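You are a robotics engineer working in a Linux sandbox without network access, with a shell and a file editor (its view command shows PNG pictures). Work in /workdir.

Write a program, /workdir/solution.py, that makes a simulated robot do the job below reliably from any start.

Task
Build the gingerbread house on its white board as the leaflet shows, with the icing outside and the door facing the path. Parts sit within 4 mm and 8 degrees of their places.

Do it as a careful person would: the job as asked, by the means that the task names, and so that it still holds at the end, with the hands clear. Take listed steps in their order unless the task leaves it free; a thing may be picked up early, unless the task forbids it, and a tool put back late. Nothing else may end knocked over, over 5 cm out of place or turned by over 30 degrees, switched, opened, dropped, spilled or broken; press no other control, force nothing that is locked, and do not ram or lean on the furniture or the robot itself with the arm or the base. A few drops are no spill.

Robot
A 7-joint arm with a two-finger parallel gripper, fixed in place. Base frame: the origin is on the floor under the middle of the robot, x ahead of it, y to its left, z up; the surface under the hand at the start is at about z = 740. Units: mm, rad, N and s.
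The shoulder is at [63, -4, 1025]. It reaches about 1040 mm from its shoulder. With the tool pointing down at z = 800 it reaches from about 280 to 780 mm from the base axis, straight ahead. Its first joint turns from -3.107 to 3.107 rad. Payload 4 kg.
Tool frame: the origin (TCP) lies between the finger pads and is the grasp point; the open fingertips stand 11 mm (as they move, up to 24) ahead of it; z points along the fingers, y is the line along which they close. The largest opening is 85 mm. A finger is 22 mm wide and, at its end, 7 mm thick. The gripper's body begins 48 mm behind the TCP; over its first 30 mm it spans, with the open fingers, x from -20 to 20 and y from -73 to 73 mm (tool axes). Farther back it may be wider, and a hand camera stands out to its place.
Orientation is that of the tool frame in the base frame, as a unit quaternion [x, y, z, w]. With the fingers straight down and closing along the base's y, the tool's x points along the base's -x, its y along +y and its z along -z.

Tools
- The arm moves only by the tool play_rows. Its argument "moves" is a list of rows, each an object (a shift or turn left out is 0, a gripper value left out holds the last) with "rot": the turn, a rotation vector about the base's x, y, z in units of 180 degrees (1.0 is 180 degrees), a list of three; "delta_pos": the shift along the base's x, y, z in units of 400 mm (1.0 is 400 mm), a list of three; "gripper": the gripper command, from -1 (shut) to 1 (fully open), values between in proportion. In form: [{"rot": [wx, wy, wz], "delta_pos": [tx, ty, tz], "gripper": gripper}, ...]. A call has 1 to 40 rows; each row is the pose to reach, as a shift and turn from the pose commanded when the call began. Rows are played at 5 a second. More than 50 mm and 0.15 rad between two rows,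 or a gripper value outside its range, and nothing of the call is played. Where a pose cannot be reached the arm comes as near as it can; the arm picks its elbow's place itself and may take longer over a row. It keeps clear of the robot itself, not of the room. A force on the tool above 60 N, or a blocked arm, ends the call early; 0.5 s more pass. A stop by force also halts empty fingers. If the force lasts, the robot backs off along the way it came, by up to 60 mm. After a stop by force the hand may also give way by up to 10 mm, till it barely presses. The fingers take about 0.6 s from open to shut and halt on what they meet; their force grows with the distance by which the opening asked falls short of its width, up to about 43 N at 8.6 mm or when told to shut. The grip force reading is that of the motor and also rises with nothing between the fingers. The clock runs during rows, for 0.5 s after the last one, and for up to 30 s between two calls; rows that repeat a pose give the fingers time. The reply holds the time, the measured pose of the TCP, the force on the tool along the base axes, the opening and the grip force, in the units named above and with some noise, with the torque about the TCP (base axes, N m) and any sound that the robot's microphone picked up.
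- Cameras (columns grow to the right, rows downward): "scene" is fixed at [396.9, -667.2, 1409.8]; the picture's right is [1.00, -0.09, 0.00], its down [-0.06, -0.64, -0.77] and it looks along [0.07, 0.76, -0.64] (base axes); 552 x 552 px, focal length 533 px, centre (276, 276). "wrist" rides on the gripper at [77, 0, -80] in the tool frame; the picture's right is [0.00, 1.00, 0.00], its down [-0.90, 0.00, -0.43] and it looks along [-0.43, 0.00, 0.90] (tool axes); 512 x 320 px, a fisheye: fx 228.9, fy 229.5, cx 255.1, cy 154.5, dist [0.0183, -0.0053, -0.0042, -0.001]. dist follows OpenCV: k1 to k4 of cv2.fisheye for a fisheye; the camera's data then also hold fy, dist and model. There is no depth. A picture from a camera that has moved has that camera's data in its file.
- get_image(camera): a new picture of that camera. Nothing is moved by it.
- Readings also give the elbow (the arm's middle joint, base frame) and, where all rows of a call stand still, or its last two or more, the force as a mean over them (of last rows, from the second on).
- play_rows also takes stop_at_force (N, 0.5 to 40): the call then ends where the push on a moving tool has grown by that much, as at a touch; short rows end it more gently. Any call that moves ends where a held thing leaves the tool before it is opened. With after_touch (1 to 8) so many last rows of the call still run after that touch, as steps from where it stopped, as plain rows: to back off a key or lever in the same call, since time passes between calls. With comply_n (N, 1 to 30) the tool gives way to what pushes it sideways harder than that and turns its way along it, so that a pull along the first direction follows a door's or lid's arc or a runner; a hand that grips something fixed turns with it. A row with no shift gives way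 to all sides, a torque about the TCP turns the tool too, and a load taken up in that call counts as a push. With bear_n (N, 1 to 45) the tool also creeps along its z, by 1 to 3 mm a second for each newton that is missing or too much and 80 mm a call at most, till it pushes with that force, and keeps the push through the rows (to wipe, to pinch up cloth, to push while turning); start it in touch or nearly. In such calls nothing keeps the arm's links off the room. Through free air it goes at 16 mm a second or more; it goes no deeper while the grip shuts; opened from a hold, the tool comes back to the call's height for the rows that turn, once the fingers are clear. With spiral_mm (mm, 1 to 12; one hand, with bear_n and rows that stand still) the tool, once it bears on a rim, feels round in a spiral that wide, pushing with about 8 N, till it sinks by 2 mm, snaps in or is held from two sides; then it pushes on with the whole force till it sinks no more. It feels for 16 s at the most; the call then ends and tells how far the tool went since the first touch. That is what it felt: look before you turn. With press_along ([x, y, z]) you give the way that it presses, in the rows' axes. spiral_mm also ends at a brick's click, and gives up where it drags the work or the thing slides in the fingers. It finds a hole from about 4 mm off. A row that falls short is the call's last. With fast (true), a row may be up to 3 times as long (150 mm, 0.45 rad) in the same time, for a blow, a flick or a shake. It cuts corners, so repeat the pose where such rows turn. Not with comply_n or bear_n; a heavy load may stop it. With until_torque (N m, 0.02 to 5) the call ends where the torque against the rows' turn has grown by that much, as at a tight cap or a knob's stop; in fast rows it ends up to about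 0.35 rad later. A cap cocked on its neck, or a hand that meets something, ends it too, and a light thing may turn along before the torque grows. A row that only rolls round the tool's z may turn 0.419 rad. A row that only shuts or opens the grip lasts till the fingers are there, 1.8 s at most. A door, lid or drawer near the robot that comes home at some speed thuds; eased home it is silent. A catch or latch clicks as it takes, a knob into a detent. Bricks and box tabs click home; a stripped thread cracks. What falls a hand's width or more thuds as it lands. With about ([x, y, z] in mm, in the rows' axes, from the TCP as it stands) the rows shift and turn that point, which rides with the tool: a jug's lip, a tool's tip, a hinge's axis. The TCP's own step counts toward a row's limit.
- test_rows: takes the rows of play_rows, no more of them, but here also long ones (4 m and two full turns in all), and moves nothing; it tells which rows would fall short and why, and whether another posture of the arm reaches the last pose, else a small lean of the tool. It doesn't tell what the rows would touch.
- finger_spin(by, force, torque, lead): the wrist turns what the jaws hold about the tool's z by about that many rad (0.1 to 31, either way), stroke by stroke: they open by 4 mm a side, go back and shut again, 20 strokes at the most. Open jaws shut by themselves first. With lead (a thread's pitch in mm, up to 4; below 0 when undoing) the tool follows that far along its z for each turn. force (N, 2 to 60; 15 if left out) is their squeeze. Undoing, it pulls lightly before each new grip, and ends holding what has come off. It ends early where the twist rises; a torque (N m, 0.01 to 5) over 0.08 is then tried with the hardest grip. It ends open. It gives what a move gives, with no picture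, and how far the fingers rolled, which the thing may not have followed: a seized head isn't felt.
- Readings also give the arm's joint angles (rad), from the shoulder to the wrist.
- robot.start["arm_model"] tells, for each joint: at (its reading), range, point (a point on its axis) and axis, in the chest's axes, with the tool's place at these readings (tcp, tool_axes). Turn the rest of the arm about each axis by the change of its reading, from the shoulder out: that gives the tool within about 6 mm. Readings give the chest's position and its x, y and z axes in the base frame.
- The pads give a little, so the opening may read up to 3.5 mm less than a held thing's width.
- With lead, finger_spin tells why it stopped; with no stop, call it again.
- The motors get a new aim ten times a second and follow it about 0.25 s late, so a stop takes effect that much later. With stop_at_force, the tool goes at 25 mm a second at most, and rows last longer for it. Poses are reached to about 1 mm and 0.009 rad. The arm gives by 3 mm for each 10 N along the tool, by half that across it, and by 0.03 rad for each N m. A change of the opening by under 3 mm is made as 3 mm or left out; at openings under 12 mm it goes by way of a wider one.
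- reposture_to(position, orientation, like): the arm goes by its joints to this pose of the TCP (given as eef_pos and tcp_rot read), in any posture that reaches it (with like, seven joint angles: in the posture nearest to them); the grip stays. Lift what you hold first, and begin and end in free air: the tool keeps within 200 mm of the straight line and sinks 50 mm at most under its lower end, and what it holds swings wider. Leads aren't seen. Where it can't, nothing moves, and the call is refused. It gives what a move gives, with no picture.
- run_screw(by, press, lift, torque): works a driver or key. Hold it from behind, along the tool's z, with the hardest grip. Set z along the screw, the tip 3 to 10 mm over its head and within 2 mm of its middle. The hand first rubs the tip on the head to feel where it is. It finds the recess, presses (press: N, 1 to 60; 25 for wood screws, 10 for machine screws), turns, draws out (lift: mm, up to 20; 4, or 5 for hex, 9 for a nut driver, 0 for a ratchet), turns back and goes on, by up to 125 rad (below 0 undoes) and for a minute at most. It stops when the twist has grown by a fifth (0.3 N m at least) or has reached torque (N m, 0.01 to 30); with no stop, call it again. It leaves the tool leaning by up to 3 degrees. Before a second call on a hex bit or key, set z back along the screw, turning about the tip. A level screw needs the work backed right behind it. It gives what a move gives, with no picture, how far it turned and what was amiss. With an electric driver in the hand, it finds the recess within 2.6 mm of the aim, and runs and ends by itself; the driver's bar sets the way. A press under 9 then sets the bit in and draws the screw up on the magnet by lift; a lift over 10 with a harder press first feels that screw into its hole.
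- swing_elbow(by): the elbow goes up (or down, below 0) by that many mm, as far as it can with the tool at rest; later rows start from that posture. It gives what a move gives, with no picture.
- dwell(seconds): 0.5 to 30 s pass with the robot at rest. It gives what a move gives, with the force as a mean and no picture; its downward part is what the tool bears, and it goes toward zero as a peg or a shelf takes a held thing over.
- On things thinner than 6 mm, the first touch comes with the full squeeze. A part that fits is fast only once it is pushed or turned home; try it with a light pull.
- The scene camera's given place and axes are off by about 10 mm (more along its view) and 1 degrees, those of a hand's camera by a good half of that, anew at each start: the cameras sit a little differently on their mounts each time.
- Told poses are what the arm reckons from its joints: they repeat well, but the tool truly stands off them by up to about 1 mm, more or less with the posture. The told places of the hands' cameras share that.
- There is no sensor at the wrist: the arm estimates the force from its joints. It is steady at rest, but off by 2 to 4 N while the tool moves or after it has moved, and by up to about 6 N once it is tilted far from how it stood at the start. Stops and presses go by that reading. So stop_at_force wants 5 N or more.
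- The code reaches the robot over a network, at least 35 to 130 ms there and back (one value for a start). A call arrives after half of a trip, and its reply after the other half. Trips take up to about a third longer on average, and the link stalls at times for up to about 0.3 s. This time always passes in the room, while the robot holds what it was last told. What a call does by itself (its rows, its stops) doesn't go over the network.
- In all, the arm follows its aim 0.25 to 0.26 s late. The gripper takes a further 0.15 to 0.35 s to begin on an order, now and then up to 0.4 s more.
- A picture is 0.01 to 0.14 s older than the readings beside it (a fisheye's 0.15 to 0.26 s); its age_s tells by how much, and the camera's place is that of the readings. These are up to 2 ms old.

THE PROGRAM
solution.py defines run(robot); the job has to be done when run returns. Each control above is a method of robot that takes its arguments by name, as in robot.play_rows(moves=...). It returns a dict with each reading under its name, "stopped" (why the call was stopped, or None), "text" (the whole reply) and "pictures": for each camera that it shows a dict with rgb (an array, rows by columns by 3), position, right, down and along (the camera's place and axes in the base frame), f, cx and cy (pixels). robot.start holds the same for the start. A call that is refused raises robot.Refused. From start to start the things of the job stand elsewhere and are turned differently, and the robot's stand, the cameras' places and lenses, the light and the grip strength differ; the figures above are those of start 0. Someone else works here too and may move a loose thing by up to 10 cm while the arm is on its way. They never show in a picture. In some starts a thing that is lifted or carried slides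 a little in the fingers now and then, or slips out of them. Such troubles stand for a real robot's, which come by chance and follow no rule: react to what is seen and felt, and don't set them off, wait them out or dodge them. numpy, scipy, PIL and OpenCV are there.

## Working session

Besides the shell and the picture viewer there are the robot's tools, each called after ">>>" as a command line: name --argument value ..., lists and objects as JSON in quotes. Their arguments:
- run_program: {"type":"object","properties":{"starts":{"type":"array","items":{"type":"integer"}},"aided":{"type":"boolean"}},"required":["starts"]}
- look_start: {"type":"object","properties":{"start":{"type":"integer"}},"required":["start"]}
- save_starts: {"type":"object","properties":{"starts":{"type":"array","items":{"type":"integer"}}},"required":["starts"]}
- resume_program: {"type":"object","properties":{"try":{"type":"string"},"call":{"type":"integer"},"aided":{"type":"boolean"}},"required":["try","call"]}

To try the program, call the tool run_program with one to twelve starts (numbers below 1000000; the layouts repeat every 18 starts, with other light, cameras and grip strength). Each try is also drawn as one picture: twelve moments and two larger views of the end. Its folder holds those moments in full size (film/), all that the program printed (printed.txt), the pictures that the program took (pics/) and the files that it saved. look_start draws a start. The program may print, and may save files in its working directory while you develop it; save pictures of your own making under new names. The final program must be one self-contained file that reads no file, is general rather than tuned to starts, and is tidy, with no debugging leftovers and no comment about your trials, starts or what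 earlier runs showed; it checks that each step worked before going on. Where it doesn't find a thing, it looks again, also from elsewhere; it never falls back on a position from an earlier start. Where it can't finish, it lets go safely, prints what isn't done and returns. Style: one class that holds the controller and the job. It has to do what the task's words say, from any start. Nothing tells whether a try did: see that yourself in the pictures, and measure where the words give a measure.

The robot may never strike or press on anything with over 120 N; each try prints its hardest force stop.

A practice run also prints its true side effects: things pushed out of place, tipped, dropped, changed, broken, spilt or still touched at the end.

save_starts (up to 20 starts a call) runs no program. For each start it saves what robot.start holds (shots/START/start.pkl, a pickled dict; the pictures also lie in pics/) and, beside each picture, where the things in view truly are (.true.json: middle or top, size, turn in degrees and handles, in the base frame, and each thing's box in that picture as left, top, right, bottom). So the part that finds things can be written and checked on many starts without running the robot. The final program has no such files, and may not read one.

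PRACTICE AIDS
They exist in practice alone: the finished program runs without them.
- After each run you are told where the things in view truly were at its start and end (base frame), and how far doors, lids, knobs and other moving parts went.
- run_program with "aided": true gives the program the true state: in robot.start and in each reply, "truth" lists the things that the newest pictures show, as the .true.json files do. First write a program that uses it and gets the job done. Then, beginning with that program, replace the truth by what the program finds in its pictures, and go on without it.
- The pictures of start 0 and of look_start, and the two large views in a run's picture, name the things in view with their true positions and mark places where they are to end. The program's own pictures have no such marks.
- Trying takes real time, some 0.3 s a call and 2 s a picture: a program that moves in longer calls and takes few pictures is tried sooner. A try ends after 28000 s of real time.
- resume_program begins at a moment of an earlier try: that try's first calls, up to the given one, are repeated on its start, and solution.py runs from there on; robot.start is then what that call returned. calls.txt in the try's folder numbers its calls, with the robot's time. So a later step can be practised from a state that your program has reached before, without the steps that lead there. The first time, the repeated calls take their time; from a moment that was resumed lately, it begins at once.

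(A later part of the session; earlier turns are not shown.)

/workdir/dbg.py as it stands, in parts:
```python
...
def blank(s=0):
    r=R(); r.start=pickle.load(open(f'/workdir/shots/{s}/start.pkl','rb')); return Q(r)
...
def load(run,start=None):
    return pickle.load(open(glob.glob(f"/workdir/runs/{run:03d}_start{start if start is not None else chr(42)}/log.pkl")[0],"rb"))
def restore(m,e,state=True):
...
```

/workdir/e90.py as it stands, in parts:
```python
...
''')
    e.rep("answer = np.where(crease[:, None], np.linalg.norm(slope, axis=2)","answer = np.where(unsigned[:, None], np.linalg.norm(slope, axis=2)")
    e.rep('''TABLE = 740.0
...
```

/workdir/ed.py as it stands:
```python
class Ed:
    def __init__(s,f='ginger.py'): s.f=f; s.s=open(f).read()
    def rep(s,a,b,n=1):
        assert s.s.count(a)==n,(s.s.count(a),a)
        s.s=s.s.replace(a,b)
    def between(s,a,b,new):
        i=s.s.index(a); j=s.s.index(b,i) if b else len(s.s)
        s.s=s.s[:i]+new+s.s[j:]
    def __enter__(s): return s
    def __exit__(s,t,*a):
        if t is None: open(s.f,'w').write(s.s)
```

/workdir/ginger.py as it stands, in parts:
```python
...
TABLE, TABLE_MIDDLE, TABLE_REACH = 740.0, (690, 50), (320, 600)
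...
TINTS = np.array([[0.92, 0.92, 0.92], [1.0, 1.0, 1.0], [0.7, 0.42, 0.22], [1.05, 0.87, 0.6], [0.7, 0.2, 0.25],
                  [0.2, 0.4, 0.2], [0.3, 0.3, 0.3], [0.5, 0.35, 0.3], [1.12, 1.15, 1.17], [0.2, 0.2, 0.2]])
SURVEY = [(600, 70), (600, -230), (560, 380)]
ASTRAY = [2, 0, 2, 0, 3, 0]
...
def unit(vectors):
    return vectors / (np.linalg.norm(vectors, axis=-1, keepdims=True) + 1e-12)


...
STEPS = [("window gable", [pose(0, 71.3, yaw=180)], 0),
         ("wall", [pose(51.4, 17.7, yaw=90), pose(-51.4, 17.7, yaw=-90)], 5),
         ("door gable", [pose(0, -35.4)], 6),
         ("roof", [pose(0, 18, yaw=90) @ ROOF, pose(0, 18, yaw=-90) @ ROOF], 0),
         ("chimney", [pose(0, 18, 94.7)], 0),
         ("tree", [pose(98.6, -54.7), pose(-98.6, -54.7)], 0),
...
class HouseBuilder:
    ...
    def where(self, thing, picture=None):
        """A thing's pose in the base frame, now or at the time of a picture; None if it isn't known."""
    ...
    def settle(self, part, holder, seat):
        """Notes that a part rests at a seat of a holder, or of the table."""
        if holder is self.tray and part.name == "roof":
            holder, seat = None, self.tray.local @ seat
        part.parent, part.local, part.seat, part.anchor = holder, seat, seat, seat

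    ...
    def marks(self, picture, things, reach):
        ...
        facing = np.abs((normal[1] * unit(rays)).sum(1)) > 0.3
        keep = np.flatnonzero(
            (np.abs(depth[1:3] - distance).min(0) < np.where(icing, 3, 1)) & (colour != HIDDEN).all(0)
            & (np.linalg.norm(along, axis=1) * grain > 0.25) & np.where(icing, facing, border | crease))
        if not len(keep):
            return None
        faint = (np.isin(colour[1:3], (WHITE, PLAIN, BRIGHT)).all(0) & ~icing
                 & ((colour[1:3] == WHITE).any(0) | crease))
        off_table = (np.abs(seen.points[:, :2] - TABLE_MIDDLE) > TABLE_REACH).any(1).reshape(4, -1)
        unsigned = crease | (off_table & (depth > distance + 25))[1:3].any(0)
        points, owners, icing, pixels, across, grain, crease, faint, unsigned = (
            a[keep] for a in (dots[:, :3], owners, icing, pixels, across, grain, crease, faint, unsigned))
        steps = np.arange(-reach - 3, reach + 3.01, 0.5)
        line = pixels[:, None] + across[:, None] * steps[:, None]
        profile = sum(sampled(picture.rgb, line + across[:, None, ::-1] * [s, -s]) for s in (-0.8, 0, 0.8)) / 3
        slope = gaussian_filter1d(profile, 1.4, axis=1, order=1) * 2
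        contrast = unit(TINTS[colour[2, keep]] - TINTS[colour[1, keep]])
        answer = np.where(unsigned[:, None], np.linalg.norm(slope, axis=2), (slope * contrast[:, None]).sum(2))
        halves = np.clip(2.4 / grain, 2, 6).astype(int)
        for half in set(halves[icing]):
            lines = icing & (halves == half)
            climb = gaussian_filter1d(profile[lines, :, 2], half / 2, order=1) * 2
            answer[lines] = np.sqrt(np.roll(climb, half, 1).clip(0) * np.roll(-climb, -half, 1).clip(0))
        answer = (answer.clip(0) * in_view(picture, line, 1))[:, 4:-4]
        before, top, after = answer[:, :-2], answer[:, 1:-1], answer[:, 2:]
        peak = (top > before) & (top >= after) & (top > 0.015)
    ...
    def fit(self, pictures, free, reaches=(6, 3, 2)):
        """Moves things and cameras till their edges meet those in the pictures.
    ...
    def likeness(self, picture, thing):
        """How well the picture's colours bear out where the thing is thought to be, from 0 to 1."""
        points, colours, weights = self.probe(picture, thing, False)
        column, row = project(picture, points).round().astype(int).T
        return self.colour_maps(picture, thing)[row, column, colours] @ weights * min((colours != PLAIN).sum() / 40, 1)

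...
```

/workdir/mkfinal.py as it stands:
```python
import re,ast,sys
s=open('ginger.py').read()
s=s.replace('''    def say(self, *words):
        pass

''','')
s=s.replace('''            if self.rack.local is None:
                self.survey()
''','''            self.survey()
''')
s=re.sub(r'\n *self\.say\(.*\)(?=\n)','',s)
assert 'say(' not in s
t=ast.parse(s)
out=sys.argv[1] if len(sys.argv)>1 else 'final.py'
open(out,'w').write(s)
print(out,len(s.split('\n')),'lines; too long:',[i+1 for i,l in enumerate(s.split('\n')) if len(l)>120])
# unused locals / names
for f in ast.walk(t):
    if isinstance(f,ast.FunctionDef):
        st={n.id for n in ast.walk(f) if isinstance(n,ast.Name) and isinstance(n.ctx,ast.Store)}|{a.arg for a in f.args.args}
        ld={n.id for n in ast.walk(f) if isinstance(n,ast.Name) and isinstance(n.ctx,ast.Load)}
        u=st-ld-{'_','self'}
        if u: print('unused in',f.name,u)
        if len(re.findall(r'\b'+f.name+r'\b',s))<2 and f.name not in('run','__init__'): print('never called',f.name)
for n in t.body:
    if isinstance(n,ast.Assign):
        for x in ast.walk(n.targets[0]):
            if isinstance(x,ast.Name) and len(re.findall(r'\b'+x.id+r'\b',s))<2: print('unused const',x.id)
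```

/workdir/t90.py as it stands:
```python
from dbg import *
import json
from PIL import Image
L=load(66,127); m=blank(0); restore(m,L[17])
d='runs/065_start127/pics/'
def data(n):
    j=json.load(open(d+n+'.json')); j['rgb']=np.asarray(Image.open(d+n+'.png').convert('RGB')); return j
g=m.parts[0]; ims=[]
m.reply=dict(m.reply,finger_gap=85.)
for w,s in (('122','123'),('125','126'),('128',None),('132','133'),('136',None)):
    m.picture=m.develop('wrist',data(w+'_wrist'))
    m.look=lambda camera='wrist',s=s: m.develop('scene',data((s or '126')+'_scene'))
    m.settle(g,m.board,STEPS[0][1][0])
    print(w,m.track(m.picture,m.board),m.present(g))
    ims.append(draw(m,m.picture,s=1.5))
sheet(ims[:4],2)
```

View /workdir/v/b.png

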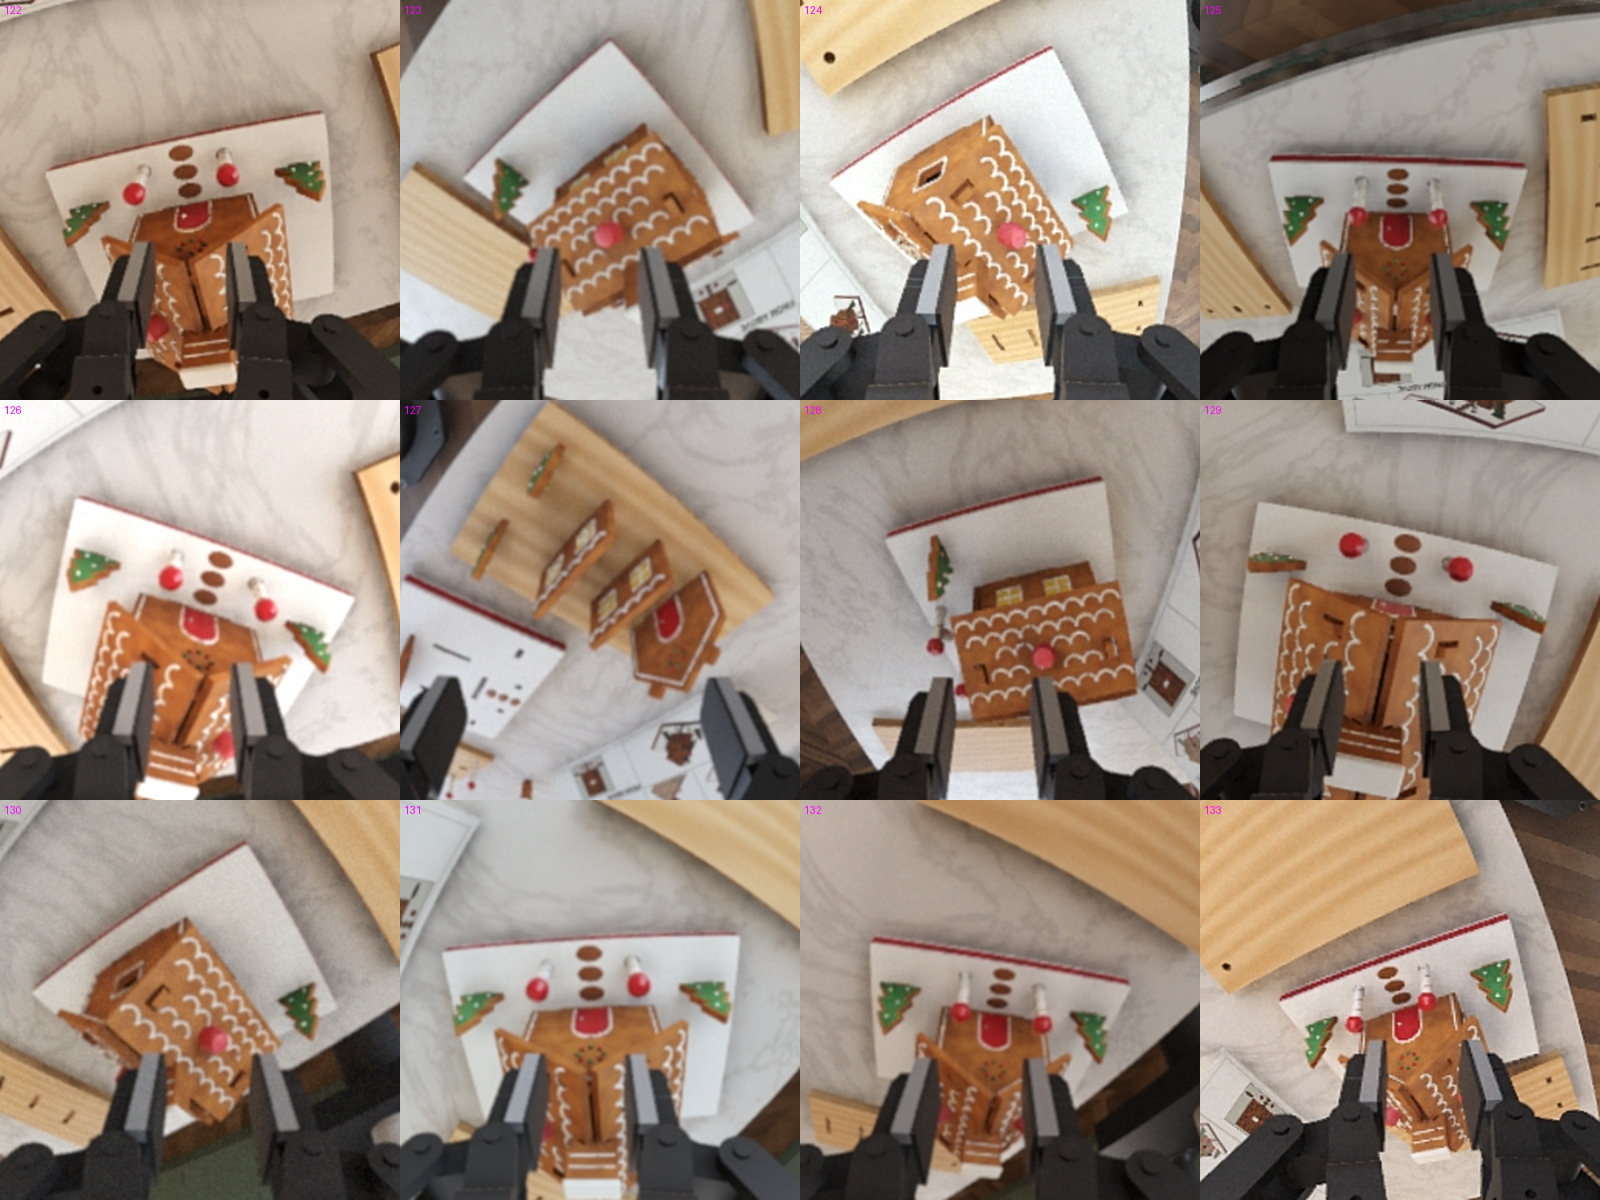

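```bash
cd /workdir; cat > t91.py <<'EOF'
from dbg import *
import ginger
rows=[]
for f in sorted(glob.glob('runs/0[456]*/log.pkl')):
    if int(f[5:8])<49: continue
    L=pickle.load(open(f,'rb')); m=blank(0); m.say=lambda *a:None
    for i,e in enumerate(L):
        if e['camera']!='wrist' or e['tag'] not in('release','shown','inspect') or len(e['state'])<6: continue
        try: p=restore(m,e)
        except Exception as x: continue
        if m.board.local is None: continue
        for t in m.parts: t.tumbled=False
        on=[t for t in m.parts if t.parent is m.board]
        cases=[(t,t.seat,1) for t in on[-2:]]
        for name,places,_ in STEPS:
            for pl in places:
                if not any(np.allclose(t.seat[:3,3],pl[:3,3]) for t in on):
                    t=next((t for t in m.parts if t.name==name and t.parent is not m.board),None)
                    if t is not None and len(cases)<4: cases.append((t,pl,0))
        for t,seat,there in cases:
            keep=t.parent,t.local,t.seat,t.anchor; out=[]
            for reach in ((1e9,1e9),(320,600)):
                ginger.TABLE_REACH=reach; m.settle(t,m.board,seat)
                s=m.fit([p],[(t,t.play)],(5,3,2))[0]; out+= [s,m.likeness(p,t)]
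            t.parent,t.local,t.seat,t.anchor=keep
            if abs(out[0]-out[2])>.04: print(f[5:-8],i,e['tag'],t.name,there,np.round(out,2),flush=True)
            rows.append([there]+out)
r=np.array(rows); ok=lambda s,l:(s>.5)&(s+l>1.1)
for th in (0,1):
    q=r[r[:,0]==th]; print(th,len(q),ok(q[:,1],q[:,2]).sum(),ok(q[:,3],q[:,4]).sum())
EOF
time python t91.py
```

```text
049_start6 60 release roof 0 [0.27 0.57 0.22 0.56]
061_start4 80 release stick 1 [0.4  0.88 0.73 0.88]
061_start4 80 release stick 1 [0.54 0.89 0.8  0.9 ]
061_start6 15 shown wall 0 [0.06 0.34 0.14 0.33]
061_start6 30 release window gable 0 [0.07 0.43 0.18 0.43]
061_start6 30 release wall 0 [0.08 0.35 0.13 0.35]
061_start6 101 release wall 0 [0.08 0.61 0.13 0.61]
061_start6 132 release window gable 0 [0.2  0.55 0.25 0.55]
062_start1 37 release window gable 0 [0.06 0.39 0.13 0.39]
062_start1 46 shown window gable 0 [0.17 0.35 0.12 0.36]
062_start1 121 release window gable 0 [0.07 0.45 0.12 0.45]
062_start1 121 release wall 0 [0.03 0.61 0.1  0.62]
062_start11 15 shown wall 0 [0.09 0.34 0.19 0.34]
062_start11 61 release window gable 0 [0.   0.31 0.06 0.31]
062_start11 78 release window gable 0 [0.06 0.37 0.17 0.38]
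062_start11 87 shown window gable 0 [0.02 0.37 0.09 0.37]
063_start1 31 release window gable 1 [0.78 0.88 1.   0.88]
063_start1 45 release wall 1 [0.78 0.85 0.92 0.85]
063_start1 52 shown wall 1 [0.86 0.88 0.93 0.88]
063_start1 65 release roof 0 [0.17 0.58 0.36 0.61]
063_start1 82 release roof 1 [0.68 0.89 0.89 0.88]
063_start1 82 release roof 0 [0.45 0.32 0.78 0.09]
063_start1 96 release roof 1 [0.51 0.18 0.94 0.15]
063_start1 96 release roof 1 [0.83 0.89 0.92 0.89]
063_start1 96 release chimney 0 [0.47 0.39 0.31 0.38]
063_start1 143 release roof 1 [0.76 0.86 0.84 0.86]
063_start13 98 release roof 1 [0.37 0.53 0.76 0.64]
063_start13 98 release chimney 0 [0.47 0.25 0.31 0.24]
063_start2 75 release roof 0 [0.2  0.12 0.54 0.09]
063_start2 75 release chimney 0 [0.38 0.17 0.57 0.17]
063_start7 88 release roof 1 [0.29 0.3  0.98 0.36]
064_start11 45 release roof 0 [0.31 0.19 0.37 0.16]
064_start11 73 release roof 1 [0.73 0.85 0.87 0.85]
064_start11 73 release roof 0 [0.24 0.15 0.55 0.06]
064_start11 73 release chimney 0 [0.63 0.41 0.74 0.4 ]
064_start11 120 release roof 1 [0.76 0.68 0.97 0.68]
064_start3 72 release roof 1 [0.84 0.91 0.88 0.91]
064_start4 83 release roof 0 [0.4  0.13 0.62 0.06]
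064_start4 83 release chimney 0 [0.46 0.44 0.53 0.44]
0 621 1 2
1 519 297 300
real	4m19.914s
user	7m29.590s
sys	0m3.812s
```

View /workdir/runs/065_start130/film.png

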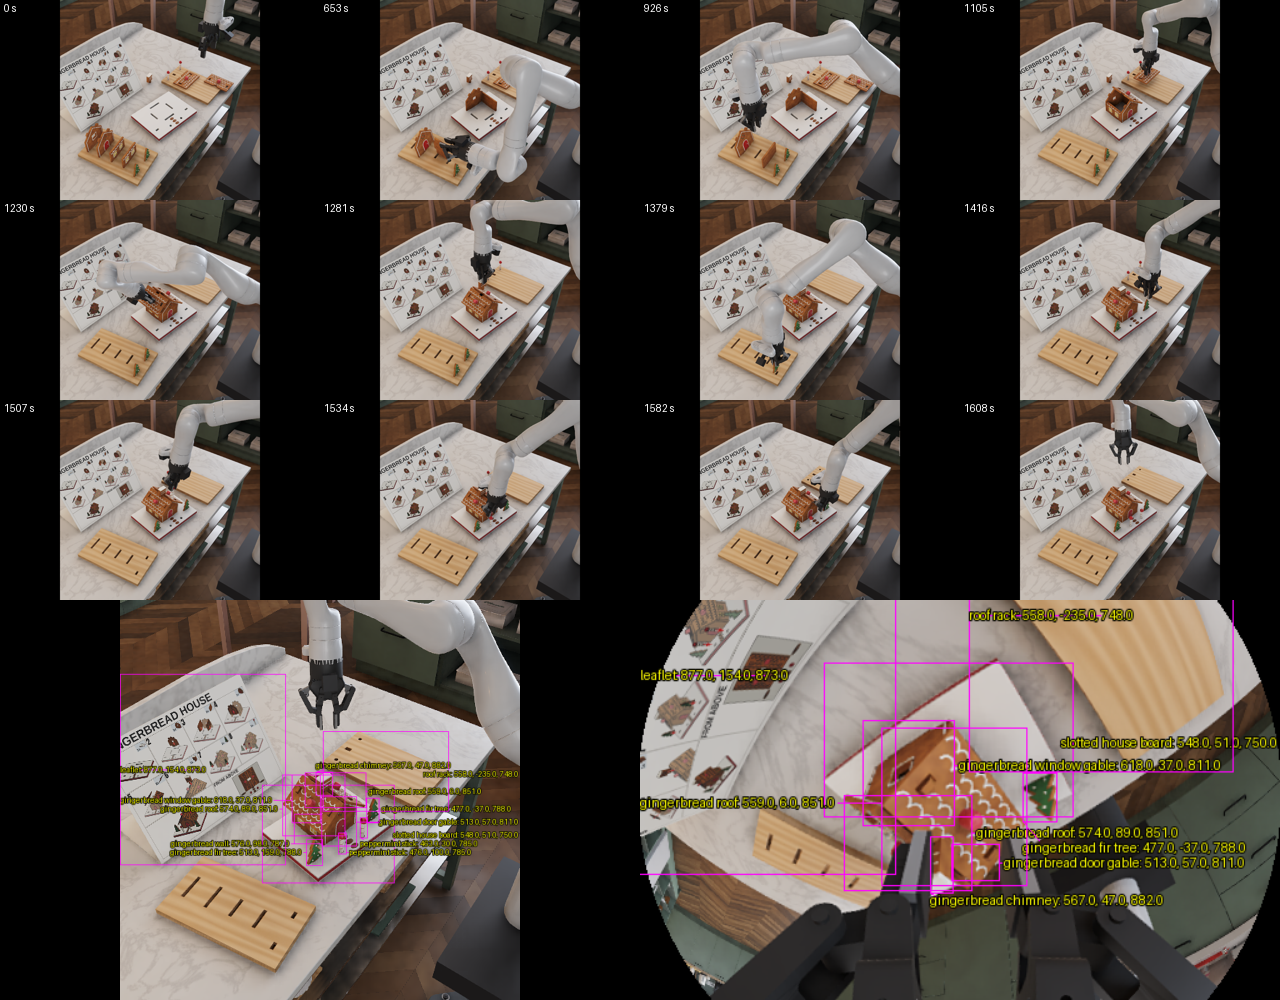

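```bash
cd /workdir; cat > e91.py <<'EOF'
from ed import *
with Ed() as e:
    e.between('''        off_table = (np.abs(seen''','''        steps = np.arange(-reach - 3''','''        off_table = (np.abs(seen.points[:, :2] - TABLE_MIDDLE) > TABLE_REACH).any(1).reshape(4, -1)
        tints = np.where((off_table & (depth > distance + 25))[..., None], ROOM_GREY, TINTS[colour])
        points, owners, icing, pixels, across, grain, crease, faint, contrast = (
            a[keep] for a in (dots[:, :3], owners, icing, pixels, across, grain, crease, faint,
                              unit(tints[2] - tints[1])))
''')
    e.rep("answer = np.where(unsigned[:, None], np.linalg.norm(slope, axis=2)","answer = np.where(crease[:, None], np.linalg.norm(slope, axis=2)")
    e.rep('''        contrast = unit(TINTS[colour[2, keep]] - TINTS[colour[1, keep]])
''','')
    e.rep('''SURVEY = [''','''ROOM_GREY = 0.45
SURVEY = [''')
EOF
python e91.py; python t90.py | grep -v side; time python t91.py
```

```text
   track board 0.95 0.76 [-0.45  1.79 -0.01 -0.01  0.    0.07]
   choose window gable [0.71] False [-0.24  0.42  0.22 -0.07  0.15  0.04]
   present window gable 0.95 0.88 [-0.12 -0.18 -0.   -0.07  0.11 -0.11]
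122 True True
   track board 0.95 0.75 [-0.5  -1.58  0.56  0.15 -0.11 -0.23]
   choose window gable [0.73] False [-0.32 -0.03 -0.07  0.35 -0.13  0.31]
   present window gable 0.91 0.91 [-0.13 -0.26  0.07  0.1  -0.07  0.03]
125 True True
   track board 0.96 0.65 [-0.2   0.34 -0.29 -0.05 -0.1   0.05]
   choose window gable [0.81] False [-0.73  0.11 -0.04  0.2  -0.11  0.41]
   present window gable 0.97 0.85 [-0.32  0.2   0.04  0.2  -0.06  0.22]
128 True True
   track board 0.93 0.61 [ 1.36 -0.49 -0.81 -0.11  0.18  0.21]
   choose window gable [0.73] False [0.31 0.39 0.06 0.13 0.08 0.4 ]
   present window gable 0.86 0.82 [ 0.02  0.27 -0.01  0.07 -0.01  0.41]
132 True True
   track board 0.91 0.64 [ 0.07  0.04 -0.2  -0.1   0.09 -0.14]
   choose window gable [0.76] False [ 0.02 -0.04 -0.27 -0.17  0.04  0.34]
   present window gable 0.82 0.84 [ 0.06  0.1  -0.26 -0.02 -0.02  0.15]
136 True True
049_start6 60 release roof 0 [0.27 0.57 0.12 0.57]
061_start0 37 release window gable 0 [0.17 0.42 0.04 0.42]
061_start4 13 shown door gable 0 [0.12 0.38 0.07 0.37]
061_start4 80 release stick 1 [0.4  0.88 0.55 0.88]
061_start4 80 release stick 1 [0.54 0.89 0.59 0.89]
061_start6 79 shown window gable 0 [0.23 0.36 0.15 0.35]
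061_start6 101 release window gable 0 [0.14 0.38 0.01 0.38]
061_start6 101 release wall 0 [0.28 0.36 0.03 0.36]
061_start6 132 release window gable 0 [0.2  0.55 0.15 0.55]
062_start1 46 shown window gable 0 [0.17 0.35 0.06 0.35]
062_start1 80 release window gable 0 [0.1  0.43 0.05 0.43]
062_start11 15 shown wall 0 [0.09 0.34 0.04 0.34]
063_start1 31 release window gable 1 [0.78 0.88 0.96 0.88]
063_start1 45 release wall 1 [0.78 0.85 0.92 0.85]
063_start1 52 shown wall 1 [0.86 0.88 0.93 0.88]
063_start1 65 release roof 0 [0.17 0.58 0.07 0.59]
063_start1 82 release roof 1 [0.68 0.89 0.89 0.88]
063_start1 82 release roof 0 [0.45 0.32 0.66 0.12]
063_start1 82 release chimney 0 [0.42 0.61 0.23 0.62]
063_start1 96 release roof 1 [0.51 0.18 1.   0.15]
063_start1 96 release roof 1 [0.83 0.89 0.92 0.89]
063_start1 96 release chimney 0 [0.47 0.39 0.16 0.41]
063_start1 143 release roof 1 [0.76 0.86 0.85 0.84]
063_start13 98 release roof 1 [0.37 0.53 0.85 0.59]
063_start13 98 release chimney 0 [0.47 0.25 0.31 0.24]
063_start2 75 release roof 1 [0.84 0.92 0.89 0.92]
063_start2 75 release roof 0 [0.2  0.12 0.55 0.09]
063_start2 75 release chimney 0 [0.38 0.17 0.28 0.17]
063_start7 88 release roof 1 [0.29 0.3  0.98 0.36]
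064_start11 59 release roof 0 [0.22 0.46 0.18 0.47]
064_start11 73 release roof 1 [0.73 0.85 0.88 0.85]
064_start11 73 release roof 0 [0.24 0.15 0.52 0.08]
064_start11 73 release chimney 0 [0.63 0.41 0.1  0.4 ]
064_start11 120 release roof 1 [0.76 0.68 0.95 0.68]
064_start3 58 release roof 0 [0.29 0.54 0.21 0.52]
064_start3 72 release roof 1 [0.84 0.91 0.9  0.91]
064_start3 72 release roof 0 [0.41 0.08 0.75 0.08]
064_start4 17 release door gable 0 [0.11 0.36 0.07 0.37]
064_start4 83 release roof 0 [0.4  0.13 0.49 0.05]
064_start4 83 release chimney 0 [0.46 0.44 0.29 0.45]
0 621 1 1
1 519 297 301
real	4m42.894s
user	8m9.259s
sys	0m4.406s
```

```bash
cd /workdir; cp ginger.py old/ginger_v24.py; python mkfinal.py && cp final.py solution.py; python -m pyflakes solution.py 2>&1 | head; diff old/solution_065.py solution.py; ls sabotage.json hook.py
```

```text
final.py 1793 lines; too long: []
python3.13: No module named pyflakes
13c13
< TABLE = 740.0
---
> TABLE, TABLE_MIDDLE, TABLE_REACH = 740.0, (690, 50), (320, 600)
22a23
> ROOM_GREY = 0.45
647,648c648,652
<         points, owners, icing, pixels, across, grain, crease, faint = (
<             a[keep] for a in (dots[:, :3], owners, icing, pixels, across, grain, crease, faint))
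---
>         off_table = (np.abs(seen.points[:, :2] - TABLE_MIDDLE) > TABLE_REACH).any(1).reshape(4, -1)
>         tints = np.where((off_table & (depth > distance + 25))[..., None], ROOM_GREY, TINTS[colour])
>         points, owners, icing, pixels, across, grain, crease, faint, contrast = (
>             a[keep] for a in (dots[:, :3], owners, icing, pixels, across, grain, crease, faint,
>                               unit(tints[2] - tints[1])))
653d656
<         contrast = unit(TINTS[colour[2, keep]] - TINTS[colour[1, keep]])
1558,1560c1561,1565
<         """Tells whether a part is at its seat; it takes two views from different sides to be sure of that."""
<         def shown(roll):
<             if not (self.viewpoint(self.where(part)[:2, 3], 280, roll, part) and self.check(part.parent)):
---
>         """Tells whether a part is at its seat, by two views out of three from different sides."""
>         roll, votes = self.reply["joint angles"][6], []
>         for turn in (0, 1.6, 3.1):
>             if not (self.viewpoint(self.where(part)[:2, 3], 280, roll - np.copysign(turn, roll), part)
>                     and self.check(part.parent)):
1562,1565c1567,1569
<             return self.present(part)
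< 
<         roll = self.reply["joint angles"][6]
<         return shown(roll) and any(shown(roll - np.copysign(turn, roll)) for turn in (1.6, 3.1))
---
>             votes.append(self.present(part))
>             if votes.count(votes[-1]) == 2:
>                 return votes[-1]
ls: cannot access 'sabotage.json': No such file or directory
ls: cannot access 'hook.py': No such file or directory
```

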